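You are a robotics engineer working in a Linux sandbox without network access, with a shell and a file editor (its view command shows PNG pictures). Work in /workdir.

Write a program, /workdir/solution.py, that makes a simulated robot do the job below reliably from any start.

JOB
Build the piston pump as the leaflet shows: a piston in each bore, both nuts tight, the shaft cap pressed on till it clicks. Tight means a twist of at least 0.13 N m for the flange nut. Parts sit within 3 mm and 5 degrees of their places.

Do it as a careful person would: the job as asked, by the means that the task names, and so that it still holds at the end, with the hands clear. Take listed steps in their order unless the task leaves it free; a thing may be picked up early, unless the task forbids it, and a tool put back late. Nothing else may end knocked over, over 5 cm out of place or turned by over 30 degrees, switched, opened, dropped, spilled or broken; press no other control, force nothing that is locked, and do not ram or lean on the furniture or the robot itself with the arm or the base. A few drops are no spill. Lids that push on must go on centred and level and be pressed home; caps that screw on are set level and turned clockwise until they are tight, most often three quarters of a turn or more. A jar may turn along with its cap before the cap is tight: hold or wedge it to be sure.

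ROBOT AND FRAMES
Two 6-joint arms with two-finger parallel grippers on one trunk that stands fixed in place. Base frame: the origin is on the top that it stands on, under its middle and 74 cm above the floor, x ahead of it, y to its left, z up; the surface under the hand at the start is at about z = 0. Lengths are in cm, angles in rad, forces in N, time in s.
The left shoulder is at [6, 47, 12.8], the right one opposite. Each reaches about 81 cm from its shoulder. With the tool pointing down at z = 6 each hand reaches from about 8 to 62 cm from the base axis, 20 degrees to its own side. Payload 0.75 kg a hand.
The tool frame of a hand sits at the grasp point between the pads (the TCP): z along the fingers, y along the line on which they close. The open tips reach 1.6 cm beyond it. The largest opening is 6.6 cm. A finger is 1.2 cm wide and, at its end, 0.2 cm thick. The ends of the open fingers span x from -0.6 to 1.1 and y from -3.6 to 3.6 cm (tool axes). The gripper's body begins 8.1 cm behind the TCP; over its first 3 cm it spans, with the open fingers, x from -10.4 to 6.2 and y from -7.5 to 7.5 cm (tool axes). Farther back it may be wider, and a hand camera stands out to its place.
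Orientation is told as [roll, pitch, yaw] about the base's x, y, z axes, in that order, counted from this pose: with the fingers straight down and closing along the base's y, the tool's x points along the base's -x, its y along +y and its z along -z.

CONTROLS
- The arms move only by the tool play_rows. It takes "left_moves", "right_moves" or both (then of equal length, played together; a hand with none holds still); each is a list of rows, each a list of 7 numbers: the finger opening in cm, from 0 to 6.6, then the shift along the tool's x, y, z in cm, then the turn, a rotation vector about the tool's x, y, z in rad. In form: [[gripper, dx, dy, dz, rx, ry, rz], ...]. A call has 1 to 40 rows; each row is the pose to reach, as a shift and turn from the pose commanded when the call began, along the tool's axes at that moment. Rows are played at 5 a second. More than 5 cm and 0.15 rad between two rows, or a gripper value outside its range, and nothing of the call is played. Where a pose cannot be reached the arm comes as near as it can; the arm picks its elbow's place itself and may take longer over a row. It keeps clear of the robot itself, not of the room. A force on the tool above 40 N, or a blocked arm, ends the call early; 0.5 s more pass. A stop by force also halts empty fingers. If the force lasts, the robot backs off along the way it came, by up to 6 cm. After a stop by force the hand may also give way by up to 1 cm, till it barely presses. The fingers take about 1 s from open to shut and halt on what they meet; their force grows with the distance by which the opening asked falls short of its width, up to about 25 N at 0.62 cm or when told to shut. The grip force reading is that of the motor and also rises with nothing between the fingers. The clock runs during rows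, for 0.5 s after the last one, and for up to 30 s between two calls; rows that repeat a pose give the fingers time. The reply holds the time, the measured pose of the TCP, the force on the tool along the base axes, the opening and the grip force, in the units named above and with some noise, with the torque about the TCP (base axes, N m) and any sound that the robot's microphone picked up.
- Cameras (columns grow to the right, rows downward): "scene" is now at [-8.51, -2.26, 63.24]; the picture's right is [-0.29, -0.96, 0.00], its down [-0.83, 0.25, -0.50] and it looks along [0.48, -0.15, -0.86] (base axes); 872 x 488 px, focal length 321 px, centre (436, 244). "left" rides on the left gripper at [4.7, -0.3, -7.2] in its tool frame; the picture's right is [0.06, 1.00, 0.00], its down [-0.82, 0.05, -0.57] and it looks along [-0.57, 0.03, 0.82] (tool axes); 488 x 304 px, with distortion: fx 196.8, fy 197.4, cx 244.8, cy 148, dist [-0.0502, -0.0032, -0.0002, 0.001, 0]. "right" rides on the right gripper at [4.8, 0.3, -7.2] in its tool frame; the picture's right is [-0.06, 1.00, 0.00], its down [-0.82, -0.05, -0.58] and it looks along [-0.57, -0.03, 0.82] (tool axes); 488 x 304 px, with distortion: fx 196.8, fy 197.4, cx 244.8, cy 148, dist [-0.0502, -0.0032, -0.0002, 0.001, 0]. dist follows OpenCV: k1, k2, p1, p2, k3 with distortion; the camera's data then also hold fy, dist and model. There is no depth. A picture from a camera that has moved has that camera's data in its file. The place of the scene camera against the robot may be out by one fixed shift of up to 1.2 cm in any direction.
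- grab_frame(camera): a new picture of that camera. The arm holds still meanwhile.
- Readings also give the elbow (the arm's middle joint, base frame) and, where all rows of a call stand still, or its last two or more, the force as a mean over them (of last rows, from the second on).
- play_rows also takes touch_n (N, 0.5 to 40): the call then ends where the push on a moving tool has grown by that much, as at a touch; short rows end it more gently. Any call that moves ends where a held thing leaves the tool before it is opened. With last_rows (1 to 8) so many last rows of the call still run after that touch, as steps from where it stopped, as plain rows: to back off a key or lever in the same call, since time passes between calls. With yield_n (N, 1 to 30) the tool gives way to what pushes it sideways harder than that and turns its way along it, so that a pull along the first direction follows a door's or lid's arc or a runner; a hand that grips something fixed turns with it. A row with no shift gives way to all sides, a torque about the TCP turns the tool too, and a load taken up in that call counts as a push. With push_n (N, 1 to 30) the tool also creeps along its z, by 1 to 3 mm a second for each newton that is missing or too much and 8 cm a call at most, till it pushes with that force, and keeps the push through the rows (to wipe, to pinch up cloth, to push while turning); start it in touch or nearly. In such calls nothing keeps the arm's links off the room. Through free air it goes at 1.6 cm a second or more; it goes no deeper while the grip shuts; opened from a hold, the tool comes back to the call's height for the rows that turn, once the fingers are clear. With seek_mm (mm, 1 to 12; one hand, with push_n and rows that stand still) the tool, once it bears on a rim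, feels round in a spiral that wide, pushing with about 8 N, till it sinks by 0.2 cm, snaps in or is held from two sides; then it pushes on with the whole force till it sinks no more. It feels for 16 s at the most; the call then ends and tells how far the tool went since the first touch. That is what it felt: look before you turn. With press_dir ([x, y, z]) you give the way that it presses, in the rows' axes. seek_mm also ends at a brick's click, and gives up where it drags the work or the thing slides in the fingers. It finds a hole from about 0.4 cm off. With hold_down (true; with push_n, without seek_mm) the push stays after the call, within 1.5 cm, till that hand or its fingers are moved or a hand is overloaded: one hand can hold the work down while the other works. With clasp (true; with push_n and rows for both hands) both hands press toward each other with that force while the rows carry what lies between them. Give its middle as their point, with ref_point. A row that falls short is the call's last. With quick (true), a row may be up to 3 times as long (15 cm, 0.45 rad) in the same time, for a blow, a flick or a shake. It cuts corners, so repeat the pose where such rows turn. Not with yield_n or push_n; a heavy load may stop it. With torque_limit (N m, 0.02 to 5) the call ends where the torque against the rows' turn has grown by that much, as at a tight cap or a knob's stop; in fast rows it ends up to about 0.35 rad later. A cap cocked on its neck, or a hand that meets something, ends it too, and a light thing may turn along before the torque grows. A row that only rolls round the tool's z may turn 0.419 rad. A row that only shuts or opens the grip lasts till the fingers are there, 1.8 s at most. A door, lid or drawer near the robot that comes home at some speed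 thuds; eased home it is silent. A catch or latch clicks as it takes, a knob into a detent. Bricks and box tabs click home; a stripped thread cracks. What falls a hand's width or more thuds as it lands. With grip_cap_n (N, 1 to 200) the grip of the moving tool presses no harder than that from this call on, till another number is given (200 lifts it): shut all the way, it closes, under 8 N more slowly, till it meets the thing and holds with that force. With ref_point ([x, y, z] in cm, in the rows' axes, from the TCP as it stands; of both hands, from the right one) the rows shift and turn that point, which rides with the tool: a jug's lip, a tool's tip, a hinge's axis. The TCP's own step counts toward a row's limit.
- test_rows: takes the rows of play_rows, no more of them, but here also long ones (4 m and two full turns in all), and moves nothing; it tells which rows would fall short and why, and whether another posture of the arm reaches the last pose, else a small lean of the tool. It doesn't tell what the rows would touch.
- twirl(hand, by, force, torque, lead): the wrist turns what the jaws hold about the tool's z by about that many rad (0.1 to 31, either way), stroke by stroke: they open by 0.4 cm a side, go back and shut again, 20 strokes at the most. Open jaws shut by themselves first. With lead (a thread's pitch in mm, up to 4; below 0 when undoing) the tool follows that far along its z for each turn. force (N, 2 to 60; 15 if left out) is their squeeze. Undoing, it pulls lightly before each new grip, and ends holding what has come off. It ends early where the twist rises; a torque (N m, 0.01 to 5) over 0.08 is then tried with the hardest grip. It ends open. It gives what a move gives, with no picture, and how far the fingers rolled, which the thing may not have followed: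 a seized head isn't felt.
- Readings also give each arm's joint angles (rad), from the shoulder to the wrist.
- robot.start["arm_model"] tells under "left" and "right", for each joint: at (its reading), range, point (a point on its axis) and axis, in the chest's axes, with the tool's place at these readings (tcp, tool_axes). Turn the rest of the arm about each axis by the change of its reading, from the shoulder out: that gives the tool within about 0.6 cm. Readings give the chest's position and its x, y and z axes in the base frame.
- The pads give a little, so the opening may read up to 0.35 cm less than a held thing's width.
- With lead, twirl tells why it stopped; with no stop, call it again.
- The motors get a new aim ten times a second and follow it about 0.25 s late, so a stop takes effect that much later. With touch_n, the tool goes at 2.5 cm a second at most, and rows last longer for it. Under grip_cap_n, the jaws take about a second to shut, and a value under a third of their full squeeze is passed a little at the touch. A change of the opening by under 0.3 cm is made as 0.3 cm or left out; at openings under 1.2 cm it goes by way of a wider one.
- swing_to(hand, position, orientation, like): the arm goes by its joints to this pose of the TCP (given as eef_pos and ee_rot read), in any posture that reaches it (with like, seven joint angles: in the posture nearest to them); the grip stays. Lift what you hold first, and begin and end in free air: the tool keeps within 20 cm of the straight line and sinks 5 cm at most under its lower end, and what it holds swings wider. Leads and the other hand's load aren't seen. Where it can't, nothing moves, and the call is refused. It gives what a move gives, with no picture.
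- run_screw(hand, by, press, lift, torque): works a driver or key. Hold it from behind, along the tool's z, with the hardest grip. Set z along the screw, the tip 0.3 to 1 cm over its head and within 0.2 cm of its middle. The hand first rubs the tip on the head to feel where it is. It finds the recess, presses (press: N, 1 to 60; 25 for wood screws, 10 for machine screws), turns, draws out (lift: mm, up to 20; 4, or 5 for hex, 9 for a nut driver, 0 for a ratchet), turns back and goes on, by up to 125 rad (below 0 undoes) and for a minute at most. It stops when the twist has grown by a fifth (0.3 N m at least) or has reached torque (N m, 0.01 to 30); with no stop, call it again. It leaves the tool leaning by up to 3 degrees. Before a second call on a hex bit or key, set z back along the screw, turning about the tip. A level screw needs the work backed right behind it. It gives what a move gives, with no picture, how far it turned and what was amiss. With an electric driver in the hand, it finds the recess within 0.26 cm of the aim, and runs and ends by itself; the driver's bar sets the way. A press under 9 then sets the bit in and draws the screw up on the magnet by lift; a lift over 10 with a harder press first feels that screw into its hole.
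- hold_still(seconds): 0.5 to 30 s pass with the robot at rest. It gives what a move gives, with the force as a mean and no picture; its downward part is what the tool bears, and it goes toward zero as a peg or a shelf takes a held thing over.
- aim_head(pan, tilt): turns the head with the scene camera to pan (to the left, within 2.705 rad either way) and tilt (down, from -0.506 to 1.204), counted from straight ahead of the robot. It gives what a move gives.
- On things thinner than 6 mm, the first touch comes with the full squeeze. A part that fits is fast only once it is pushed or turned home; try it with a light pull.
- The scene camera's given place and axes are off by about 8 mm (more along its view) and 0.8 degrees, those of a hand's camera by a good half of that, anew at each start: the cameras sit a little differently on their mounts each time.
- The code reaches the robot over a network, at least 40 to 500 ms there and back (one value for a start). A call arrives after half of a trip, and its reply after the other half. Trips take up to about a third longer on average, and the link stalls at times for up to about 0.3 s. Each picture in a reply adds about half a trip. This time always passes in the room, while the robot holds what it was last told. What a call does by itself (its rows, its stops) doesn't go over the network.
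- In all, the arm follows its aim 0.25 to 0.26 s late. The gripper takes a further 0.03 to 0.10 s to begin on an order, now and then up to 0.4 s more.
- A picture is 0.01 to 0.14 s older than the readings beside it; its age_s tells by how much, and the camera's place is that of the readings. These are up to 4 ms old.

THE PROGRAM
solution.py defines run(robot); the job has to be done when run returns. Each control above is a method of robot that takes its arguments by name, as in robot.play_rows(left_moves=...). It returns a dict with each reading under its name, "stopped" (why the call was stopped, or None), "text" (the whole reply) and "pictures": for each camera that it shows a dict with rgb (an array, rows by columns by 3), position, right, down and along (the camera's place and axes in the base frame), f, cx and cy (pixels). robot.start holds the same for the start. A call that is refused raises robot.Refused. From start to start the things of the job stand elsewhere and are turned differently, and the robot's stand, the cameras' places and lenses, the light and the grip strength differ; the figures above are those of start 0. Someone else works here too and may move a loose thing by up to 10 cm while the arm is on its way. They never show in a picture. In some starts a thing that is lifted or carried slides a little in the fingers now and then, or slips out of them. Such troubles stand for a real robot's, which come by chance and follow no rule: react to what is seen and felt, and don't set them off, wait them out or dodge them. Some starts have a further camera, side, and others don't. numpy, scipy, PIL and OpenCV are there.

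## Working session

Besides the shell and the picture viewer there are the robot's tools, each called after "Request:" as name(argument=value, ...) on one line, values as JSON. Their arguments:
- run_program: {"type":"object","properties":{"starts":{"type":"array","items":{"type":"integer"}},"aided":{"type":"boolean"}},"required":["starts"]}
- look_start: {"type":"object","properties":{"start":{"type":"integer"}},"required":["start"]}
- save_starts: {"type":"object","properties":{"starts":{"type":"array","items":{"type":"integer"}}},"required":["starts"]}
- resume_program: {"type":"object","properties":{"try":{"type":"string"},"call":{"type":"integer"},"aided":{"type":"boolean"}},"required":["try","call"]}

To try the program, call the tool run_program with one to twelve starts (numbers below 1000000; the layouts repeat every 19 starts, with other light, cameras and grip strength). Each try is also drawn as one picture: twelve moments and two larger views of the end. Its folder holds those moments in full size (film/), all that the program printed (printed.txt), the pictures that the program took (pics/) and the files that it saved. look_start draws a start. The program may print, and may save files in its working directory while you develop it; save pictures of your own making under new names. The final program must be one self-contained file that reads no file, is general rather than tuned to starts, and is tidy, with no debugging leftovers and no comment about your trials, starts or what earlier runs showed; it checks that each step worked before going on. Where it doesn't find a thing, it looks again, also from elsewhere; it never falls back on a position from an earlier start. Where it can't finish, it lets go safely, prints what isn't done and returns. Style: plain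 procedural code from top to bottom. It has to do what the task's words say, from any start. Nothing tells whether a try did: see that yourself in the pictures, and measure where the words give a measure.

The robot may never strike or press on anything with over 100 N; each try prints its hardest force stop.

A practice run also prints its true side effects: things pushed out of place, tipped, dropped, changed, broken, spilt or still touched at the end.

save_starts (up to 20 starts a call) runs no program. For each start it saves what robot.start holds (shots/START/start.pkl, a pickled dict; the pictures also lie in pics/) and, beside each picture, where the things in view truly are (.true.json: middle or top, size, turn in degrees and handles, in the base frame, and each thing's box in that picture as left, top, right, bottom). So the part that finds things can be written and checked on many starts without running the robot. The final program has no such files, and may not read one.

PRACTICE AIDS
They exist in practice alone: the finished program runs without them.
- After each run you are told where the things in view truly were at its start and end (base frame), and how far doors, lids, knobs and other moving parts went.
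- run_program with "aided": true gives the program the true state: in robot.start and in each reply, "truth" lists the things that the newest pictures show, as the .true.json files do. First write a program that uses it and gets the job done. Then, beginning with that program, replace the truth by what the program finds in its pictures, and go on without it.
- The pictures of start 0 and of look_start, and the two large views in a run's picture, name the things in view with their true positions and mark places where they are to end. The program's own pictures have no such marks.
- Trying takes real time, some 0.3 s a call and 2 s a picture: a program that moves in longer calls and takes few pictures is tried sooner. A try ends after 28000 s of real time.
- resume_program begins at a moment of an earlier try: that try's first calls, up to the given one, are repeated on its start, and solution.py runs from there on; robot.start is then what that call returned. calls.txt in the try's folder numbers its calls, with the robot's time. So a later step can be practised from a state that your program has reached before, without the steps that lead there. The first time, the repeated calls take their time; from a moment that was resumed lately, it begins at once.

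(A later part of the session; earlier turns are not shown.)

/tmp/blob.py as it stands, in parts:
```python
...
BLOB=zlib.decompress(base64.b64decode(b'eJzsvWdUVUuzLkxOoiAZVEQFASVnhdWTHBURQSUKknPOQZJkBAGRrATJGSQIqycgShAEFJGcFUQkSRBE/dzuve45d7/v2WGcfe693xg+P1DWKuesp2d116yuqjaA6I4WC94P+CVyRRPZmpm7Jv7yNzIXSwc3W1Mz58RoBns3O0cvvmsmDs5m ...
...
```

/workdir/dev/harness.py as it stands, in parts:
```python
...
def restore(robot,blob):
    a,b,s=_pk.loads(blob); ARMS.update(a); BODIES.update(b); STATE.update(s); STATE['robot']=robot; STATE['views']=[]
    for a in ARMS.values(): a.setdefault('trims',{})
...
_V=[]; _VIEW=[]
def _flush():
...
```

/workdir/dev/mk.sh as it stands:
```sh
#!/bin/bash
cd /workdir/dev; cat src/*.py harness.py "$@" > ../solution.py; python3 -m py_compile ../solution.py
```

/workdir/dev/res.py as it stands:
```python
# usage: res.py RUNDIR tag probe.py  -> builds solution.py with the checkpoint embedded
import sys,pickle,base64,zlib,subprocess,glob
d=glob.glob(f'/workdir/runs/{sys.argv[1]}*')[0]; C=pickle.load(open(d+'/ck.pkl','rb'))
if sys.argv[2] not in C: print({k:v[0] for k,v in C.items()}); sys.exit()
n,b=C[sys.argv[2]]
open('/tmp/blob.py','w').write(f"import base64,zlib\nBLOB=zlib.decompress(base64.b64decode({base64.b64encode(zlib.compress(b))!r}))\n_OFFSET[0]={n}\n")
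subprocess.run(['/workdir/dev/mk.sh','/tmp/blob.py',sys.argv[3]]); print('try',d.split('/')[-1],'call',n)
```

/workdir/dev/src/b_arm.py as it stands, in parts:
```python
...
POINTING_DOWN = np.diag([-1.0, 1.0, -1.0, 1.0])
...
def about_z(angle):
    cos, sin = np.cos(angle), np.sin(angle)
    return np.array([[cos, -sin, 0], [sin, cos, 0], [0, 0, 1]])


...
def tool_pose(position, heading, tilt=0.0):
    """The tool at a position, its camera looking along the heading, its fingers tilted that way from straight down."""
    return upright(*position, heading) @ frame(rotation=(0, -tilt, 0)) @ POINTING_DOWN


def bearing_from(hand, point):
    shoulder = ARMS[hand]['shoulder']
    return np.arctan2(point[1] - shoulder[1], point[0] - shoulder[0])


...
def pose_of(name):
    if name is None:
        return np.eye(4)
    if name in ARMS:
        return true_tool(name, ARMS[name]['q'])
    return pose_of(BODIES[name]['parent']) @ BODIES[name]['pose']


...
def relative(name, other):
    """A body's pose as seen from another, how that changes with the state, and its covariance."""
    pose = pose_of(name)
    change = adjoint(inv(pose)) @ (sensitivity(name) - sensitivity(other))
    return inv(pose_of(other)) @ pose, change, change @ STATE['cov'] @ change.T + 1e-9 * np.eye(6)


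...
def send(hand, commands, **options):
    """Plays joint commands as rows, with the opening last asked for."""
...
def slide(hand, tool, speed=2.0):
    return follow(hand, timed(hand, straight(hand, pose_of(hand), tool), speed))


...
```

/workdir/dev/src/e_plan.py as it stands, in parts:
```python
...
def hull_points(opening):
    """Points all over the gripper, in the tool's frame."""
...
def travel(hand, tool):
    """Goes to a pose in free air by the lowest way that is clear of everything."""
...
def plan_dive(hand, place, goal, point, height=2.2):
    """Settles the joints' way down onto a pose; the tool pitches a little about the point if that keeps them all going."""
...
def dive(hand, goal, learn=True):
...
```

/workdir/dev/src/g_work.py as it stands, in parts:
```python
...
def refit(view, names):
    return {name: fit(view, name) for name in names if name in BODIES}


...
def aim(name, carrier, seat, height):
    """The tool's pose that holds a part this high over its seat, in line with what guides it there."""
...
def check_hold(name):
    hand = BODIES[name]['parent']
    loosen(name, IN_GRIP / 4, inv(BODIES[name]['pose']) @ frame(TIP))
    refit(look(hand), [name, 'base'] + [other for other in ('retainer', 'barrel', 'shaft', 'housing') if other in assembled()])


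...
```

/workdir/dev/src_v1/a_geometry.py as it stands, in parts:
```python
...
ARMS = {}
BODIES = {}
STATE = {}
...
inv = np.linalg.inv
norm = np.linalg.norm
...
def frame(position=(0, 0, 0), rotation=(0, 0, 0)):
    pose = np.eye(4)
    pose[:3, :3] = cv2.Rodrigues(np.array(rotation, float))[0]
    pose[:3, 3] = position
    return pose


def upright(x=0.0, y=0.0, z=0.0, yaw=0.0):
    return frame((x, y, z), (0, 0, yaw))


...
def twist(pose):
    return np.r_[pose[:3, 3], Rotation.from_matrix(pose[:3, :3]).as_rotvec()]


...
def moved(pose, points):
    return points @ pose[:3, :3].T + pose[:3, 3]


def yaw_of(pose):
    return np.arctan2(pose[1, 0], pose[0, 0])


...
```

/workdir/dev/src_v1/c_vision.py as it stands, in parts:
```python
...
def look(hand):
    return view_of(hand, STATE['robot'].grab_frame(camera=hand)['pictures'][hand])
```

View /tmp/m.png

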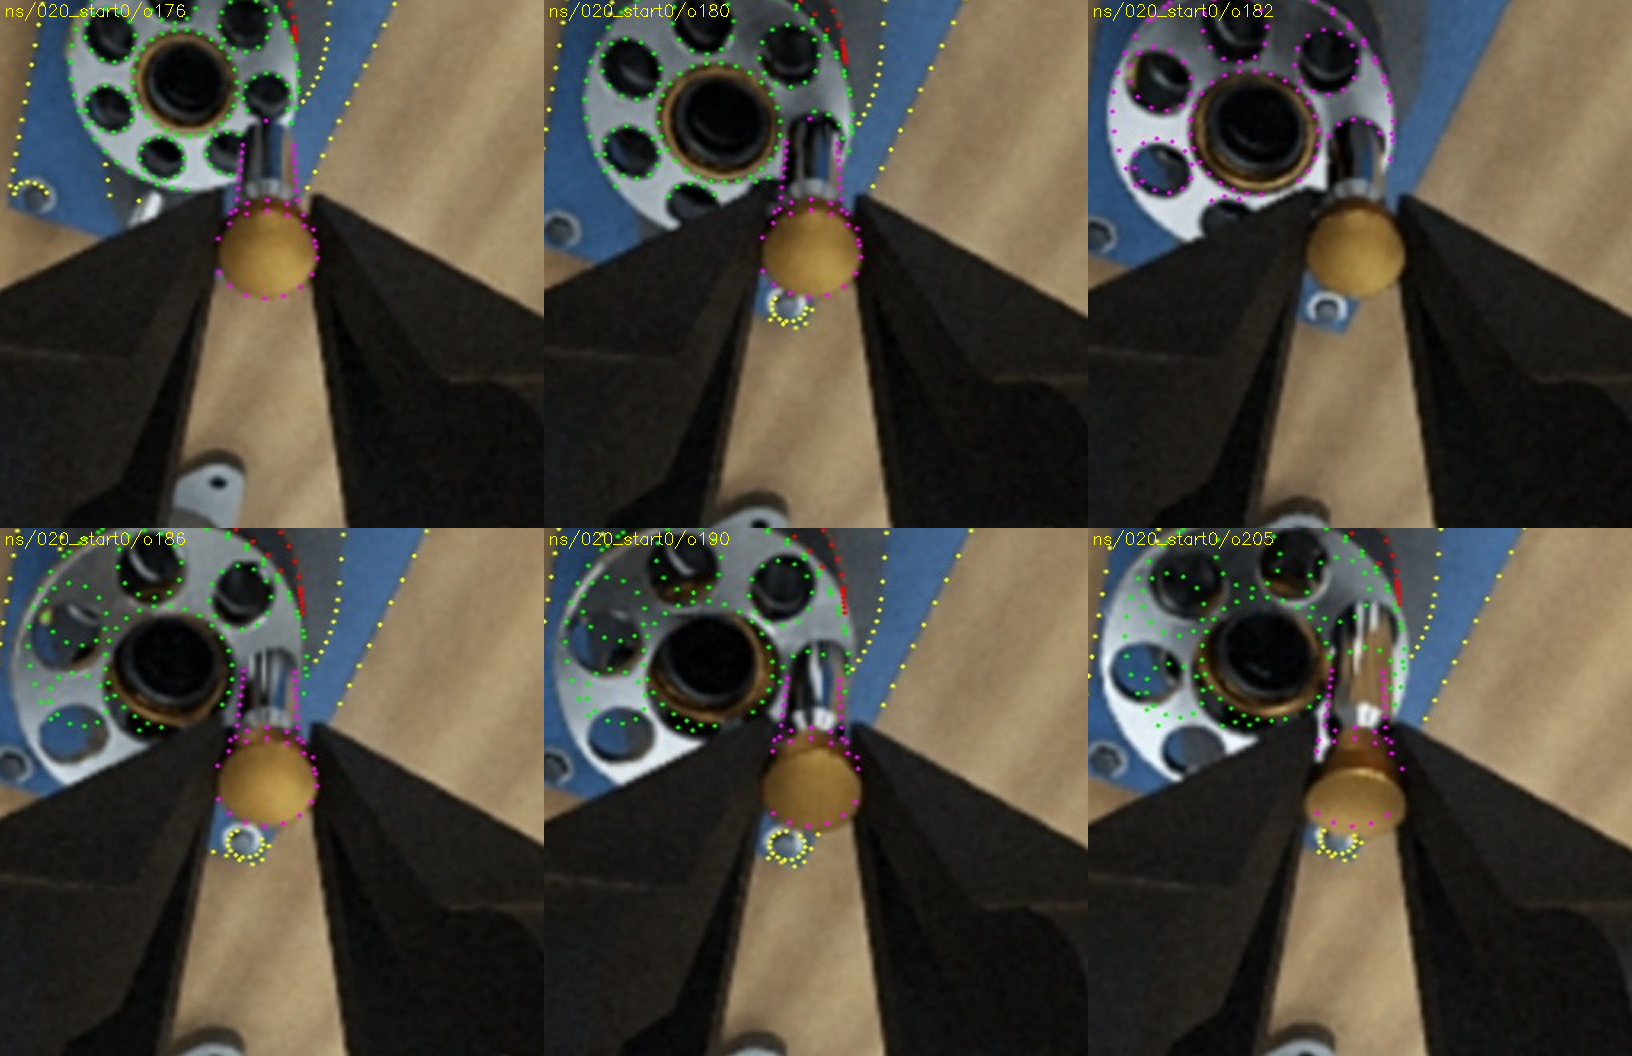

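View /workdir/runs/020_start0/film.png

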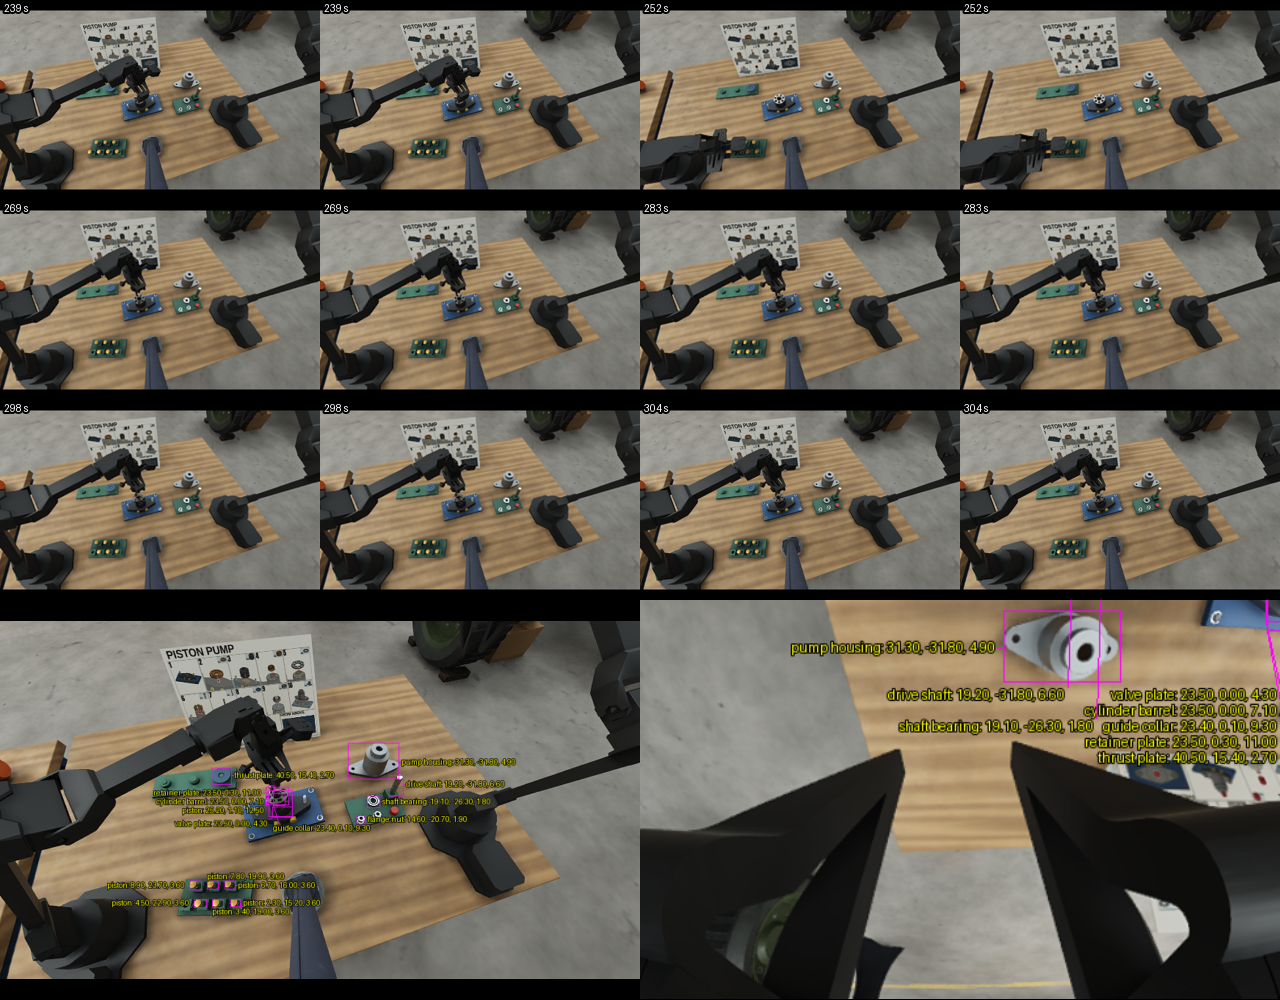

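```bash
cd /workdir/dev; cat > p10.py <<'E'
def main(robot):
    restore(robot,BLOB); _V.append(1)
    name='piston 1'; h='left'; o='right'; arm=ARMS[h]; seat=upright(2.1,0,0.95)
    foot=BODIES[name]['pose'][:3,3]
    travel(h,aim(name,'barrel',seat,7.35)); check_hold(name)
    P=(pose_of('barrel')@seat)[:3,3]+(0,0,4.4)
    print('tool yaw',yaw_of(pose_of(h)@POINTING_DOWN),'bearings',bearing_from(h,P),bearing_from(o,P))
    plan_dive(h,'piston',aim(name,'barrel',seat,4.35),foot)
    for z in (1.6,1.6,0.7): dive(h,aim(name,'barrel',seat,4.35+z))
    check_hold(name)
    def rel(): 
        r=inv(pose_of('retainer'))@pose_of(name); b=inv(seat)@relative(name,'barrel')[0]
        print('   REL retainer',twist(inv(upright(2.1,0,0.4))@r),'barrel',twist(b),'sd',np.sqrt(np.diag(relative(name,'retainer')[2])))
    rel()
    travel(o,tool_pose(P,bearing_from(o,P)+0.15,0.95)@frame((-0.8,0,-9.5)))
    refit(look(o),['base','retainer','barrel',name]); rel()
    refit(look(h),[name,'retainer']); rel()
    def show(tag,q0,t0):
        d=about_z(bearing_from(h,P)).T@(moved(pose_of(h),foot)-t0)*10
        print('  ',tag,'dq',((arm['q']-q0)*1e3).round(1),'tip',d.round(2),STATE['reply'][h+'_force'])
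    for steps in ((8,8,8),(16,8),(24,),(5,5,5,5,5)):
        dive(h,aim(name,'barrel',seat,4.35+1.9))
        q0=arm['q']; t0=moved(pose_of(h),foot)
        for s in steps:
            c=arm['command']; send(h,[c+np.array([0,s/1e3*k,0,0,0,0]) for k in (0.5,1,1)]); show('shoulder %d'%s,q0,t0)
    dive(h,aim(name,'barrel',seat,4.35+1.9))
    q0=arm['q']; t0=moved(pose_of(h),foot)
    for j,steps in ((0,(2,2,2,2,-4,-2,-2,-2,-2,-2,-2)),(4,(-2,-2,-2,-2,4,2,2,2,2,2,2,2)),(2,(2,2,2,2,2))):
        for s in steps:
            c=arm['command']; send(h,[c+np.eye(6)[j]*s/1e3]); show('joint %d %d'%(j,s),q0,t0)
    _flush()
E
python3 res.py 020 'piston 1 taken' p10.py
```

```text
try 020_start0 call 174
```

Request:
resume_program(try="020_start0", call=174)

```text
start 0: the program ran to its end; ended at 345 s after 53 calls; force stops 1, the hardest at 48 N; side effects: pump piston is still touched; picture: runs/021_start0/film.png
truly, at the start (base frame, cm): valve plate middle [43.1, 32.2, 2.7], turned -99.0 degrees; cylinder barrel middle [9.4, -13.6, 2.5], turned -91.0 degrees; guide collar middle [19.4, -20.8, 1.9], turned -91.0 degrees; retainer plate middle [41.8, 23.8, 2.6], turned -99.0 degrees; piston middle [5.6, 26.7, 3.6], turned -106.0 degrees; piston middle [4.5, 22.9, 3.6], turned -106.0 degrees; piston middle [3.4, 19.0, 3.6], turned -106.0 degrees; piston middle [2.3, 15.2, 3.6], turned -106.0 degrees; piston middle [8.9, 23.7, 3.6], turned -106.0 degrees; piston middle [7.8, 19.9, 3.6], turned -106.0 degrees; piston middle [6.7, 16.0, 3.6], turned -106.0 degrees; drive shaft middle [19.2, -31.8, 6.6], turned -91.0 degrees; thrust plate middle [40.5, 15.4, 2.7], turned -99.0 degrees; shaft bearing middle [19.1, -26.3, 1.8], turned -91.0 degrees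; pump housing middle [31.3, -31.8, 4.9], turned -99.0 degrees; flange nut middle [14.6, -20.7, 1.9], turned -91.0 degrees
truly, at the end (base frame, cm): valve plate middle [23.5, 0.0, 4.3], turned -88.0 degrees; cylinder barrel middle [23.5, 0.0, 7.1], turned -89.0 degrees; guide collar middle [23.4, 0.1, 9.3], turned -89.0 degrees; retainer plate middle [23.8, 0.0, 12.5], turned -114.0 degrees; piston middle [25.4, 1.1, 13.7], turned 17.0 degrees; piston middle [4.5, 22.9, 3.6], turned -106.0 degrees; piston middle [3.4, 19.0, 3.6], turned -106.0 degrees; piston middle [2.3, 15.2, 3.6], turned -106.0 degrees; piston middle [8.9, 23.7, 3.6], turned -106.0 degrees; piston middle [7.8, 19.9, 3.6], turned -106.0 degrees; piston middle [6.7, 16.0, 3.6], turned -106.0 degrees; drive shaft middle [19.2, -31.8, 6.6], turned -91.0 degrees; thrust plate middle [40.5, 15.4, 2.7], turned -99.0 degrees; shaft bearing middle [19.1, -26.3, 1.8], turned -91.0 degrees; pump housing middle [31.3, -31.8, 4.9], turned -99.0 degrees; flange nut middle [14.6, -20.7, 1.9], turned -91.0 degrees
  0.1] tip [-0.29  0.07 -1.28] [3.8, -10.9, -4.7]
   joint 0 2 dq [ 0.3  0.1  4.8  0.  -2.9  2.3] tip [-0.48  0.14 -1.48] [1.3, -8.0, -8.8]
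   joint 0 2 dq [-0.2 -0.5  6.1  1.  -3.7  2.7] tip [-0.61  0.14 -1.59] [1.5, -4.7, -10.0]
   joint 0 2 dq [ 0.3 -1.   7.   1.  -4.1  8.3] tip [-0.73  0.39 -1.59] [1.2, -6.1, -9.3]
   joint 0 -4 dq [ 0.3 -1.   7.   1.  -4.1  8.3] tip [-0.73  0.39 -1.59] [1.6, -4.3, -11.0]
   joint 0 -2 dq [ 0.1 -1.2  7.3  1.  -4.2  8.1] tip [-0.77  0.3  -1.59] [2.3, -7.9, -7.9]
   joint 0 -2 dq [-0.4 -1.7  8.2  1.  -4.6  6.5] tip [-0.88  0.02 -1.6 ] [1.6, -3.6, -10.6]
   joint 0 -2 dq [-1.  -1.   6.4  1.   0.6  6. ] tip [-1.74 -0.25 -1.35] [0.3, -0.4, -12.1]
   joint 0 -2 dq [-1.3 -0.8  5.4  1.1  2.4  3.7] tip [-1.96 -0.4  -1.14] [1.0, -0.6, -13.1]
   joint 0 -2 dq [-2.1 -1.8  6.4  3.1  2.4  0.8] tip [-2.18 -0.31 -0.96] [3.2, -3.0, -12.4]
   joint 0 -2 dq [-2.1 -1.3  6.2  4.   0.1 -1.1] tip [-1.55 -0.04 -1.19] [4.0, -4.3, -9.9]
   joint 4 -2 dq [-2.2 -1.5  6.5  4.1 -0.  -1.3] tip [-1.59 -0.13 -1.19] [3.5, -4.2, -9.6]
   joint 4 -2 dq [-2.4 -2.   7.5  4.1 -0.4 -1.4] tip [-1.72 -0.18 -1.19] [3.8, -4.0, -9.4]
   joint 4 -2 dq [-2.5 -2.2  7.7  4.1 -0.5 -1.6] tip [-1.76 -0.28 -1.19] [2.7, 0.3, -11.1]
   joint 4 -2 dq [-2.5 -3.1  8.9  4.  -1.8 -2.6] tip [-1.7  -0.28 -1.11] [-0.2, 5.8, -14.6]
   joint 4 4 dq [-2.4 -2.5  7.6  4.  -1.1 -2.5] tip [-1.57 -0.22 -1.01] [0.7, 5.6, -14.3]
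   joint 4 2 dq [-3.4 -2.7  7.6  6.1 -0.9 -3.5] tip [-1.62 -0.2  -0.92] [2.7, -3.5, -9.7]
   joint 4 2 dq [-3.6 -2.8  7.8  6.1 -1.  -3.6] tip [-1.65 -0.29 -0.92] [3.0, -3.0, -9.7]
   joint 4 2 dq [-3.9 -1.5  6.6  6.1 -3.1 -6. ] tip [-0.86 -0.46 -1.24] [5.1, -8.3, -5.6]
   joint 4 2 dq [-3.7 -4.5 11.9  4.1  1.5  2.3] tip [-3.28 -0.84 -1.26] [-0.3, 3.3, -12.2]
   joint 4 2 dq [-3.7 -4.  10.4  3.1  4.5  2.3] tip [-3.68 -1.09 -1.03] [3.0, -2.7, -9.9]
   joint 4 2 dq [-3.6 -4.4 10.8  3.1  4.6  2.3] tip [-3.77 -1.06 -0.93] [3.0, -2.8, -9.7]
   joint 4 2 dq [-3.8 -4.6 11.1  3.1  4.5  2.2] tip [-3.81 -1.15 -0.93] [3.0, -2.1, -10.6]
   joint 2 2 dq [-4.  -4.4 10.8  4.1  4.5  1.9] tip [-3.78 -1.   -0.94] [3.7, -3.6, -9.9]
   joint 2 2 dq [-4.1 -5.  11.8  4.1  4.2  1.8] tip [-3.91 -1.06 -0.94] [5.2, -8.3, -7.1]
   joint 2 2 dq [-4.6 -4.7 11.6  5.1  5.   2.3] tip [-4.09 -1.06 -1.04] [3.8, -7.0, -7.5]
   joint 2 2 dq [-5.4 -4.9 12.7  5.1  4.2  1.5] tip [-4.15 -1.46 -1.24] [4.2, -6.7, -7.7]
   joint 2 2 dq [-4.9 -5.7 14.2  3.1  3.4  2. ] tip [-4.31 -1.72 -1.33] [4.0, -8.1, -7.2]
```

```bash
cd /workdir; cat runs/021_start0/printed.txt | head -80; ls runs/021_start0
```

```text
  travel 175 miss [ 0.029 -0.091 -0.053] lead [  2  -5 -17   0   5  -5] [-4.7, 10.2, -4.2]
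  look 176
    fit piston 1     0.56/0.93 [ 0.002 -0.018 -0.08  -0.005  0.    -0.001]
    fit base         0.72/0.69 [ 0.035 -0.079 -0.061 -0.002 -0.     0.   ]
    fit retainer     0.87/0.97 [-0.022 -0.014  0.044 -0.003  0.001 -0.   ]
tool yaw 0.3824154336752835 bearings -1.187301437874821 1.1814798579190653
    dive 177 [-0.6 -3.1 -0.6] rot [ 2.  5. -1.] n 1 trim [-4.  1.  0. -4.  2. -3.] rise [  0. -22. -37.  -0.  39.  -0.]
    dive 178 [-0.2  1.3  1.1] rot [ 5. -2. -3.] n 2 trim [-4.  3. -5. -2.  7. -1.] rise [  0. -22. -37.  -0.  39.  -0.]
    dive 179 [-0.1  0.6 -0. ] rot [-3.  0.  5.] n 3 trim [-3.  2. -2. -3.  5. -2.] rise [  0. -22. -37.  -0.  39.  -0.]
  look 180
    fit piston 1     0.46/0.90 [-0.046 -0.042 -0.068 -0.005 -0.    -0.   ]
    fit base         0.68/0.63 [-0.003 -0.008 -0.018 -0.     0.    -0.   ]
    fit retainer     0.86/0.92 [ 0.006 -0.005  0.014 -0.     0.003  0.001]
   REL retainer [-3.858  0.926  0.511 -0.006  0.009  2.69 ] barrel [-0.164 -0.048  4.951  0.001 -0.001 -0.004] sd [0.026 0.013 0.033 0.005 0.007 0.016]
# 181 STOPPED stopped in row 28 (right hand): the force on the tool passed its limit at 48 N (the readings are from after the stop) (hand on the other arm); the commanded pose is now the measured one
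  travel 181 miss [-2.89  -0.901 -8.503] lead [0 0 0 0 0 0] [-2.0, -2.1, -2.0]
  look 182
   REL retainer [-4.319 -0.039 -2.447  0.012  0.123  2.658] barrel [-0.147  1.009  1.989  0.085  0.005 -0.034] sd [0.041 0.034 0.044 0.006 0.007 0.016]
  look 183
    fit piston 1     0.06/0.41 [-0.002 -0.     0.     0.     0.     0.   ]
    fit retainer     0.30/0.91 [-0.064 -0.009 -0.028 -0.001  0.001  0.001]
   REL retainer [-4.392 -0.038 -2.445  0.011  0.122  2.659] barrel [-0.08   1.04   1.991  0.084  0.006 -0.033] sd [0.041 0.034 0.044 0.006 0.007 0.016]
    dive 184 [ 6.6 -3.7 23.5] rot [-66. -18.  19.] n 4 trim [ -4. -10.  -3.  -5.   0.  -8.] rise [  0. -22. -37.  -0.  39.  -0.]
   shoulder 8 dq [-0.7 -0.5  5.5  0.  -6.1  2.2] tip [ 0.12 -0.35 -1.42] [0.9, -2.2, -2.0]
   shoulder 8 dq [-0.3 -0.6  6.  -1.9 -2.4  1.6] tip [-0.92 -0.66 -1.46] [1.1, -2.9, 1.4]
   shoulder 8 dq [-0.3  0.2  6.1 -1.8  0.7  2.6] tip [-1.76 -0.63 -1.81] [-2.6, 8.4, -2.3]
    dive 188 [ 5.3 -2.8 22.5] rot [-60. -19.  14.] n 5 trim [ -5. -21.  -3.  -7.  -4. -12.] rise [  0. -22. -37.  -0.  39.  -0.]
   shoulder 16 dq [ 0.  -1.4  3.8  0.  -2.4  2. ] tip [-0.32  0.02 -0.4 ] [-1.4, 1.2, -4.0]
   shoulder 8 dq [-0.2 -0.7  3.8  0.  -2.2  1.8] tip [-0.41 -0.08 -0.79] [-0.2, 2.8, -4.0]
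    dive 191 [ 4.3 -2.4 22.3] rot [-55. -16.  12.] n 6 trim [ -5. -32.  -3.  -8.  -7. -15.] rise [  0. -22. -37.  -0.  39.  -0.]
   shoulder 24 dq [-0.3 -1.3  3.3 -1.9  3.1  1.7] tip [-1.56 -0.66 -0.23] [-1.5, 3.7, -6.9]
    dive 193 [ 4.5 -1.5 20. ] rot [-51. -19.   9.] n 7 trim [ -6. -42.  -3.  -9. -11. -18.] rise [  0. -22. -37.  -0.  39.  -0.]
   shoulder 5 dq [-0.8 -0.3  3.6  1.  -3.3  1.2] tip [-0.08 -0.13 -0.91] [3.2, -7.4, -5.4]
   shoulder 5 dq [-1.1 -1.7  5.3  0.1 -0.6  2.8] tip [-1.15 -0.57 -0.67] [0.7, -2.9, -8.6]
   shoulder 5 dq [-1.3 -1.9  5.9  0.  -1.   2.6] tip [-1.19 -0.66 -0.77] [0.6, -4.1, -5.6]
   shoulder 5 dq [-1.  -2.8  9.7  0.  -6.9  0.9] tip [-0.64 -0.5  -1.51] [0.4, 0.5, -6.0]
   shoulder 5 dq [-1.2 -2.7  9.6  0.  -3.9  1.7] tip [-1.37 -0.6  -1.48] [0.8, -3.6, -4.7]
    dive 199 [ 3.8 -0.2 15.5] rot [-39. -18.   6.] n 8 trim [ -6. -50.  -3.  -8. -13. -20.] rise [  0. -22. -37.  -0.  39.  -0.]
   joint 0 2 dq [ 0.1  1.   2.7  0.  -1.7  0.1] tip [-0.29  0.07 -1.28] [3.8, -10.9, -4.7]
   joint 0 2 dq [ 0.3  0.1  4.8  0.  -2.9  2.3] tip [-0.48  0.14 -1.48] [1.3, -8.0, -8.8]
   joint 0 2 dq [-0.2 -0.5  6.1  1.  -3.7  2.7] tip [-0.61  0.14 -1.59] [1.5, -4.7, -10.0]
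   joint 0 2 dq [ 0.3 -1.   7.   1.  -4.1  8.3] tip [-0.73  0.39 -1.59] [1.2, -6.1, -9.3]
   joint 0 -4 dq [ 0.3 -1.   7.   1.  -4.1  8.3] tip [-0.73  0.39 -1.59] [1.6, -4.3, -11.0]
   joint 0 -2 dq [ 0.1 -1.2  7.3  1.  -4.2  8.1] tip [-0.77  0.3  -1.59] [2.3, -7.9, -7.9]
   joint 0 -2 dq [-0.4 -1.7  8.2  1.  -4.6  6.5] tip [-0.88  0.02 -1.6 ] [1.6, -3.6, -10.6]
   joint 0 -2 dq [-1.  -1.   6.4  1.   0.6  6. ] tip [-1.74 -0.25 -1.35] [0.3, -0.4, -12.1]
   joint 0 -2 dq [-1.3 -0.8  5.4  1.1  2.4  3.7] tip [-1.96 -0.4  -1.14] [1.0, -0.6, -13.1]
   joint 0 -2 dq [-2.1 -1.8  6.4  3.1  2.4  0.8] tip [-2.18 -0.31 -0.96] [3.2, -3.0, -12.4]
   joint 0 -2 dq [-2.1 -1.3  6.2  4.   0.1 -1.1] tip [-1.55 -0.04 -1.19] [4.0, -4.3, -9.9]
   joint 4 -2 dq [-2.2 -1.5  6.5  4.1 -0.  -1.3] tip [-1.59 -0.13 -1.19] [3.5, -4.2, -9.6]
   joint 4 -2 dq [-2.4 -2.   7.5  4.1 -0.4 -1.4] tip [-1.72 -0.18 -1.19] [3.8, -4.0, -9.4]
   joint 4 -2 dq [-2.5 -2.2  7.7  4.1 -0.5 -1.6] tip [-1.76 -0.28 -1.19] [2.7, 0.3, -11.1]
   joint 4 -2 dq [-2.5 -3.1  8.9  4.  -1.8 -2.6] tip [-1.7  -0.28 -1.11] [-0.2, 5.8, -14.6]
   joint 4 4 dq [-2.4 -2.5  7.6  4.  -1.1 -2.5] tip [-1.57 -0.22 -1.01] [0.7, 5.6, -14.3]
   joint 4 2 dq [-3.4 -2.7  7.6  6.1 -0.9 -3.5] tip [-1.62 -0.2  -0.92] [2.7, -3.5, -9.7]
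   joint 4 2 dq [-3.6 -2.8  7.8  6.1 -1.  -3.6] tip [-1.65 -0.29 -0.92] [3.0, -3.0, -9.7]
   joint 4 2 dq [-3.9 -1.5  6.6  6.1 -3.1 -6. ] tip [-0.86 -0.46 -1.24] [5.1, -8.3, -5.6]
   joint 4 2 dq [-3.7 -4.5 11.9  4.1  1.5  2.3] tip [-3.28 -0.84 -1.26] [-0.3, 3.3, -12.2]
   joint 4 2 dq [-3.7 -4.  10.4  3.1  4.5  2.3] tip [-3.68 -1.09 -1.03] [3.0, -2.7, -9.9]
   joint 4 2 dq [-3.6 -4.4 10.8  3.1  4.6  2.3] tip [-3.77 -1.06 -0.93] [3.0, -2.8, -9.7]
   joint 4 2 dq [-3.8 -4.6 11.1  3.1  4.5  2.2] tip [-3.81 -1.15 -0.93] [3.0, -2.1, -10.6]
   joint 2 2 dq [-4.  -4.4 10.8  4.1  4.5  1.9] tip [-3.78 -1.   -0.94] [3.7, -3.6, -9.9]
   joint 2 2 dq [-4.1 -5.  11.8  4.1  4.2  1.8] tip [-3.91 -1.06 -0.94] [5.2, -8.3, -7.1]
   joint 2 2 dq [-4.6 -4.7 11.6  5.1  5.   2.3] tip [-4.09 -1.06 -1.04] [3.8, -7.0, -7.5]
   joint 2 2 dq [-5.4 -4.9 12.7  5.1  4.2  1.5] tip [-4.15 -1.46 -1.24] [4.2, -6.7, -7.7]
   joint 2 2 dq [-4.9 -5.7 14.2  3.1  3.4  2. ] tip [-4.31 -1.72 -1.33] [4.0, -8.1, -7.2]
calls.txt
ck.pkl
film
film.png
log.pkl
o176.jpg
o180.jpg
o182.jpg
o183.jpg
pics
printed.txt
solution.py
```

```bash
cd /workdir/dev; cat > p10.py <<'E'
def main(robot):
    restore(robot,BLOB); _V.append(1)
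    name='piston 1'; h='left'; o='right'; arm=ARMS[h]; seat=upright(2.1,0,0.95)
    foot=BODIES[name]['pose'][:3,3]
    travel(h,aim(name,'barrel',seat,7.35)); check_hold(name)
    P=(pose_of('barrel')@seat)[:3,3]+(0,0,4.4)
    plan_dive(h,'piston',aim(name,'barrel',seat,4.35),foot)
    def show(tag,q0,t0):
        d=about_z(bearing_from(h,P)).T@(moved(pose_of(h),foot)-t0)*10
        print('  ',tag,'dq',((arm['q']-q0)*1e3).round(1),'tip',d.round(2),STATE['reply'][h+'_force'])
    for z in (2.2,2.2): dive(h,aim(name,'barrel',seat,4.35+z))
    for steps in ((8,8,8),(16,8),(24,),(5,5,5,5,5),(16,),(16,)):
        dive(h,aim(name,'barrel',seat,4.35+2.2))
        q0=arm['q']; t0=moved(pose_of(h),foot)
        for s in steps:
            c=arm['command']; send(h,[c+np.array([0,s/1e3*k,0,0,0,0]) for k in (0.5,1,1)]); show('shoulder %d'%s,q0,t0)
    dive(h,aim(name,'barrel',seat,4.35+2.2))
    q0=arm['q']; t0=moved(pose_of(h),foot)
    for j,steps in ((0,(2,2,2,2,-4,-2,-2,-2,-2,-2,-2)),(4,(-2,-2,-2,-2,4,2,2,2,2,2,2,2)),(2,(2,2,2,2,2))):
        for s in steps:
            c=arm['command']; send(h,[c+np.eye(6)[j]*s/1e3]); show('joint %d %d'%(j,s),q0,t0)
    dive(h,aim(name,'barrel',seat,4.35+0.7))
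    check_hold(name)
    def rel(): 
        r=inv(pose_of('retainer'))@pose_of(name); b=inv(seat)@relative(name,'barrel')[0]
        print('   REL retainer',twist(r),'barrel',twist(b),'sd',np.sqrt(np.diag(relative(name,'retainer')[2])))
    rel()
    far=tool_pose(P,bearing_from(o,P),1.1)@frame((-0.8,0,-24))
    travel(o,far)
    for d in (8,12):
        slide(o,far@frame((0,0,d)),1.5)
        print('gap',np.min(norm(moved(pose_of(h),hull_points(2))[:,None]-moved(pose_of(o),hull_points(6.6))[None],axis=2)))
        refit(look(o),['base','retainer','barrel',name]); rel()
    refit(look(h),[name,'retainer']); rel()
    _flush()
E
python3 res.py 020 'piston 1 taken' p10.py
```

```text
try 020_start0 call 174
```

Request:
resume_program(try="020_start0", call=174)

```text
start 0: the program ran to its end; ended at 368 s after 60 calls; force stops 0; side effects: pump piston is still touched; picture: runs/022_start0/film.png
truly, at the start (base frame, cm): valve plate middle [43.1, 32.2, 2.7], turned -99.0 degrees; cylinder barrel middle [9.4, -13.6, 2.5], turned -91.0 degrees; guide collar middle [19.4, -20.8, 1.9], turned -91.0 degrees; retainer plate middle [41.8, 23.8, 2.6], turned -99.0 degrees; piston middle [5.6, 26.7, 3.6], turned -106.0 degrees; piston middle [4.5, 22.9, 3.6], turned -106.0 degrees; piston middle [3.4, 19.0, 3.6], turned -106.0 degrees; piston middle [2.3, 15.2, 3.6], turned -106.0 degrees; piston middle [8.9, 23.7, 3.6], turned -106.0 degrees; piston middle [7.8, 19.9, 3.6], turned -106.0 degrees; piston middle [6.7, 16.0, 3.6], turned -106.0 degrees; drive shaft middle [19.2, -31.8, 6.6], turned -91.0 degrees; thrust plate middle [40.5, 15.4, 2.7], turned -99.0 degrees; shaft bearing middle [19.1, -26.3, 1.8], turned -91.0 degrees;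 pump housing middle [31.3, -31.8, 4.9], turned -99.0 degrees; flange nut middle [14.6, -20.7, 1.9], turned -91.0 degrees
truly, at the end (base frame, cm): valve plate middle [23.5, 0.0, 4.3], turned -88.0 degrees; cylinder barrel middle [23.5, 0.0, 7.1], turned -89.0 degrees; guide collar middle [23.5, 0.0, 9.3], turned -89.0 degrees; retainer plate middle [23.5, 0.0, 9.8], turned -141.0 degrees; piston middle [25.5, 0.5, 12.6], turned 13.0 degrees; piston middle [4.5, 22.9, 3.6], turned -106.0 degrees; piston middle [3.4, 19.0, 3.6], turned -106.0 degrees; piston middle [2.3, 15.2, 3.6], turned -106.0 degrees; piston middle [8.9, 23.7, 3.6], turned -106.0 degrees; piston middle [7.8, 19.9, 3.6], turned -106.0 degrees; piston middle [6.7, 16.0, 3.6], turned -106.0 degrees; drive shaft middle [19.2, -31.8, 6.6], turned -91.0 degrees; thrust plate middle [40.5, 15.4, 2.7], turned -99.0 degrees; pump housing middle [31.3, -31.8, 4.9], turned -99.0 degrees; flange nut middle [14.6, -20.7, 1.9], turned -91.0 degrees; flange nut middle [14.5, -25.7, 1.9], turned -91.0 degrees
tainer [-1.985  0.904  0.585 -0.004  0.021  2.695] barrel [0.034 0.065 4.623 0.01  0.001 0.   ] sd [0.031 0.02  0.034 0.006 0.007 0.016]
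REFUSED play_rows row 1 steps farther than a row can; nothing moved
Traceback (most recent call last):
  File "solution.py", line 1251, in run
    try: main(_wrap(robot))
         ~~~~^^^^^^^^^^^^^^
  File "solution.py", line 1326, in main
    slide(o,far@frame((0,0,d)),1.5)
    ~~~~~^^^^^^^^^^^^^^^^^^^^^^^^^^
  File "solution.py", line 454, in slide
    return follow(hand, timed(hand, straight(hand, pose_of(hand), tool), speed))
  File "solution.py", line 431, in follow
    return send(hand, commands, **options)
  File "solution.py", line 1279, in sd
    def sd(*a,**k): _flush(); return _sd(*a,**k)
                                     ~~~^^^^^^^^
  File "solution.py", line 409, in send
    reply = note(STATE['robot'].play_rows(**{hand + '_moves': rows}, **options))
                 ~~~~~~~~~~~~~~~~~~~~~~~~^^^^^^^^^^^^^^^^^^^^^^^^^^^^^^^^^^^^^^
  File "solution.py", line 1230, in f
    try: r=getattr(robot,n)(**kw)
           ~~~~~~~~~~~~~~~~^^^^^^
Refused: row 1 steps farther than a row can; nothing moved
Traceback (most recent call last):
  File "solution.py", line 1251, in run
    try: main(_wrap(robot))
         ~~~~^^^^^^^^^^^^^^
  File "solution.py", line 1326, in main
    slide(o,far@frame((0,0,d)),1.5)
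    ~~~~~^^^^^^^^^^^^^^^^^^^^^^^^^^
  File "solution.py", line 454, in slide
    return follow(hand, timed(hand, straight(hand, pose_of(hand), tool), speed))
  File "solution.py", line 431, in follow
    return send(hand, commands, **options)
  File "solution.py", line 1279, in sd
    def sd(*a,**k): _flush(); return _sd(*a,**k)
                                     ~~~^^^^^^^^
  File "solution.py", line 409, in send
    reply = note(STATE['robot'].play_rows(**{hand + '_moves': rows}, **options))
                 ~~~~~~~~~~~~~~~~~~~~~~~~^^^^^^^^^^^^^^^^^^^^^^^^^^^^^^^^^^^^^^
  File "solution.py", line 1230, in f
    try: r=getattr(robot,n)(**kw)
           ~~~~~~~~~~~~~~~~^^^^^^
Refused: row 1 steps farther than a row can; nothing moved
```

```bash
cd /workdir; cat runs/022_start0/printed.txt | head -90; ls runs/022_start0
```

```text
  travel 175 miss [ 0.033 -0.115  0.002] lead [  3   0 -27  -2  15  -1] [-4.0, 9.7, -4.3]
  look 176
    fit piston 1     0.61/0.93 [ 0.034  0.008 -0.018 -0.002 -0.    -0.   ]
    fit base         0.70/0.68 [ 0.026 -0.08  -0.079 -0.003 -0.001  0.002]
    fit retainer     0.87/0.97 [-0.011 -0.005  0.046 -0.003  0.001 -0.   ]
    dive 177 [-1.2 -2.4 -1.3] rot [10.  7. -2.] n 1 trim [-3.  7. -8. -2. 12. -2.] rise [  0. -22. -37.  -0.  39.  -0.]
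    dive 178 [ 0.7 -0.9  0.4] rot [-5.  0. -1.] n 2 trim [-4.  6. -7. -4. 10. -1.] rise [  0. -22. -37.  -0.  39.  -0.]
    dive 179 [-0.   0.4  0.8] rot [-5.  0.  3.] n 3 trim [-3.  5. -5. -4.  8. -2.] rise [  0. -22. -37.  -0.  39.  -0.]
   shoulder 8 dq [ 0.1  9.7  2.5  0.  -1.1 -0. ] tip [-0.42  0.05 -5.61] [-1.4, 3.7, -0.3]
   shoulder 8 dq [ 0.9 16.1  7.4 -1.  -2.5  0.6] tip [ -1.39   0.16 -10.31] [-2.9, 4.8, -2.1]
   shoulder 8 dq [ 1.3 26.4 11.5 -2.  -0.8  0.9] tip [ -3.05   0.11 -16.65] [-4.1, 10.3, -2.9]
    dive 183 [ 0.   0.5 -0.2] rot [ 4. -3.  1.] n 4 trim [-3.  6. -6. -3.  9. -2.] rise [  0. -22. -37.  -0.  39.  -0.]
   shoulder 16 dq [ 0.  24.4  1.   4.1  5.7 -0. ] tip [ -2.01   1.   -12.55] [-2.0, 7.3, -2.9]
   shoulder 8 dq [ 0.1 24.7  1.2  4.1  2.1  0.1] tip [ -1.18   1.06 -12.78] [0.3, -0.6, 1.7]
    dive 186 [0.2 0.4 1.6] rot [-1. -1. -0.] n 5 trim [-3.  6. -7. -3. 10. -2.] rise [  0. -22. -37.  -0.  39.  -0.]
   shoulder 24 dq [ 0.8 29.9 -2.7 -0.   5.8  0.6] tip [ -1.3    0.36 -14.2 ] [-3.1, 7.5, -2.0]
    dive 188 [-0.9  0.4 -0.3] rot [ 2. -2. -2.] n 6 trim [-3.  5. -6. -3. 10. -1.] rise [  0. -22. -37.  -0.  39.  -0.]
   shoulder 5 dq [-0.2  4.5  8.1  6.  -3.7 -0.1] tip [-1.1   1.42 -4.77] [-1.2, 4.1, -0.2]
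   shoulder 5 dq [-0.3 10.2  9.3  5.  -0.5 -0.3] tip [-2.26  1.08 -7.97] [-2.1, 4.9, -1.4]
   shoulder 5 dq [ 0.5 14.9  6.7  5.   1.4  0.5] tip [-2.18  1.49 -9.53] [-0.6, 1.5, 0.6]
   shoulder 5 dq [-0.2 25.2  7.   6.   5.8 -0.3] tip [ -3.56   1.35 -14.79] [-3.8, 7.7, -2.5]
   shoulder 5 dq [-0.3 25.7  6.5  6.   4.8 -0.4] tip [ -3.19   1.34 -14.9 ] [-0.8, 0.9, 1.0]
    dive 194 [-0.2 -1.   2. ] rot [-4. -1. -1.] n 7 trim [-4.  3. -5. -3.  9. -2.] rise [  0. -22. -37.  -0.  39.  -0.]
   shoulder 16 dq [-0.2  8.7  9.7  0.  -6.4 -0.4] tip [-0.86 -0.12 -7.3 ] [-0.6, 2.1, 0.7]
    dive 196 [-0.1  0.3  0.2] rot [-0. -1.  0.] n 8 trim [-4.  3. -5. -3.  9. -2.] rise [  0. -22. -37.  -0.  39.  -0.]
   shoulder 16 dq [ 0.4 14.8  4.1  2.  -2.9  0.3] tip [-0.46  0.71 -8.67] [0.0, 0.0, 0.6]
    dive 198 [ 0.1  0.8 -0.7] rot [ 0.  1. -2.] n 9 trim [-3.  3. -5. -3.  9. -1.] rise [  0. -22. -37.  -0.  39.  -0.]
   joint 0 2 dq [ 2.2  1.2  1.3 -0.1 -0.5  2.2] tip [-0.19  1.09 -0.98] [0.0, -0.3, 1.4]
   joint 0 2 dq [ 4.3  3.4 -1.4 -0.3  2.   4.3] tip [-0.2   2.1  -1.27] [-1.1, 1.2, -0.1]
   joint 0 2 dq [ 6.5  3.3 -1.1 -0.4  1.7  6.4] tip [-0.2   3.15 -1.37] [0.1, 0.4, 1.1]
   joint 0 2 dq [ 9.   2.2  2.1 -0.5 -0.4  9. ] tip [-0.44  4.4  -1.77] [1.1, -0.7, 1.8]
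   joint 0 -4 dq [ 9.   3.1  1.7 -0.5  0.2  9. ] tip [-0.49  4.4  -2.06] [-0.3, 2.4, -0.1]
   joint 0 -2 dq [ 8.   3.   2.4 -0.5 -0.5  7.9] tip [-0.49  3.87 -2.27] [-0.7, 2.2, 0.3]
   joint 0 -2 dq [ 6.3  2.9  3.7 -0.5 -1.6  8.2] tip [-0.51  3.03 -2.57] [-1.1, 2.4, 0.5]
   joint 0 -2 dq [ 3.3  5.8 -0.6 -0.3  1.7  5.2] tip [-0.36  1.56 -2.75] [0.5, 0.0, 0.9]
   joint 0 -2 dq [ 1.4  5.9  0.3 -0.4  0.8  7.3] tip [-0.33  0.59 -3.05] [-0.7, 4.7, -1.4]
   joint 0 -2 dq [ 0.3  4.9  2.6 -0.4 -0.6  6.2] tip [-0.56  0.04 -3.26] [0.3, -1.1, 1.3]
   joint 0 -2 dq [-3.   5.2  3.7 -0.3 -2.   6. ] tip [-0.47 -1.58 -3.76] [0.3, 0.9, -1.1]
   joint 4 -2 dq [-3.4  7.   1.6 -0.3  0.3  5.5] tip [-0.56 -1.8  -4.04] [-0.6, 1.8, -0.2]
   joint 4 -2 dq [-3.8  6.1  3.8 -0.4 -1.   7.1] tip [-0.77 -2.04 -4.24] [-2.4, 7.7, -2.4]
   joint 4 -2 dq [-4.5  6.9  3.8 -0.4 -0.8  6.4] tip [-0.84 -2.35 -4.63] [-2.3, 7.6, -2.8]
   joint 4 -2 dq [-4.7  8.9  0.3 -0.4 -4.3  6.2] tip [ 0.87 -2.49 -4.58] [1.0, -1.5, 1.2]
   joint 4 4 dq [-4.8  8.5  1.7 -0.4 -7.3  6.1] tip [ 1.29 -2.5  -4.8 ] [-0.8, 2.0, -0.4]
   joint 4 2 dq [-5.   8.3  2.7 -0.4 -8.1  5.9] tip [ 1.26 -2.6  -5.  ] [0.9, -3.0, 1.1]
   joint 4 2 dq [-4.9  8.6  3.1 -0.4 -6.8  6. ] tip [ 0.84 -2.58 -5.28] [1.1, -3.0, 0.9]
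   joint 4 2 dq [-5.   8.   5.1 -0.3 -8.2  5.8] tip [ 0.71 -2.64 -5.58] [1.2, -4.0, 2.5]
   joint 4 2 dq [-4.6  9.7  3.6 -0.4 -6.3  6.3] tip [ 0.59 -2.42 -5.97] [0.9, -3.0, 1.8]
   joint 4 2 dq [-5.8  9.2  4.8 -2.3  3.   5. ] tip [-2.05 -3.51 -6.07] [-0.7, 2.1, -0.5]
   joint 4 2 dq [-5.7  8.3  6.5 -2.3  2.1  5.2] tip [-2.24 -3.44 -6.17] [-1.1, 2.4, -1.2]
   joint 4 2 dq [-5.2  9.7  4.4 -2.3  9.9  5.6] tip [-3.7  -3.22 -6.21] [0.0, 0.3, 0.0]
   joint 2 2 dq [-5.2  9.2  5.5 -2.3  9.2  5.6] tip [-3.79 -3.19 -6.31] [1.0, -1.0, 0.8]
   joint 2 2 dq [-5.2 11.   3.2 -2.3 11.8  5.6] tip [-3.9  -3.19 -6.49] [0.9, -0.9, 0.5]
   joint 2 2 dq [-4.9  9.9  6.1 -2.3 14.9  5.9] tip [-5.38 -3.03 -6.85] [-0.9, 4.4, -2.3]
   joint 2 2 dq [-4.8 10.5  5.5 -2.3 14.9  6.1] tip [-5.25 -2.98 -6.95] [0.1, -2.2, 2.1]
   joint 2 2 dq [-5.3 11.3  7.1 -2.3 12.5  5.4] tip [-5.05 -3.27 -7.85] [1.6, -3.6, 2.2]
    dive 227 [-0.3 -1.  -0.3] rot [0. 2. 1.] n 10 trim [-3.  3. -4. -3.  9. -1.] rise [  0. -22. -37.  -0.  39.  -0.]
  look 228
    fit piston 1     0.59/0.90 [ 0.01  -0.006 -0.018 -0.002  0.001 -0.   ]
    fit base         0.69/0.62 [ 0.003 -0.014 -0.008 -0.001 -0.    -0.001]
    fit retainer     0.85/0.95 [-0.006 -0.005  0.013 -0.001  0.002  0.001]
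   REL retainer [-1.983  0.963  1.002 -0.005  0.009  2.695] barrel [ 0.055  0.011  5.04   0.002 -0.    -0.   ] sd [0.027 0.013 0.031 0.005 0.007 0.016]
  travel 231 miss [-4.981 -0.382  2.229] lead [  0  -4   6 -11   1  -6] [3.0, 2.6, 3.5]
# 232 TEXT ['right hand out of reach, approached as far as the arm can: row 7 (row 7: joint 4, 6 at its end (1 is at the shoulder); short by 0.7 cm and 0.087 rad)']
gap 10.179757047877661
  look 233
    fit piston 1     0.43/0.29 [-0.027 -0.016 -0.046 -0.001  0.001  0.   ]
   REL retainer [-1.985  0.904  0.585 -0.004  0.021  2.695] barrel [0.034 0.065 4.623 0.01  0.001 0.   ] sd [0.031 0.02  0.034 0.006 0.007 0.016]
REFUSED play_rows row 1 steps farther than a row can; nothing moved
Traceback (most recent call last):
  File "solution.py", line 1251, in run
    try: main(_wrap(robot))
         ~~~~^^^^^^^^^^^^^^
  File "solution.py", line 1326, in main
    slide(o,far@frame((0,0,d)),1.5)
    ~~~~~^^^^^^^^^^^^^^^^^^^^^^^^^^
  File "solution.py", line 454, in slide
    return follow(hand, timed(hand, straight(hand, pose_of(hand), tool), speed))
  File "solution.py", line 431, in follow
    return send(hand, commands, **options)
  File "solution.py", line 1279, in sd
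    def sd(*a,**k): _flush(); return _sd(*a,**k)
                                     ~~~^^^^^^^^
  File "solution.py", line 409, in send
    reply = note(STATE['robot'].play_rows(**{hand + '_moves': rows}, **options))
                 ~~~~~~~~~~~~~~~~~~~~~~~~^^^^^^^^^^^^^^^^^^^^^^^^^^^^^^^^^^^^^^
  File "solution.py", line 1230, in f
    try: r=getattr(robot,n)(**kw)
           ~~~~~~~~~~~~~~~~^^^^^^
calls.txt
ck.pkl
film
film.png
log.pkl
o176.jpg
o228.jpg
o233.jpg
pics
printed.txt
solution.py
```

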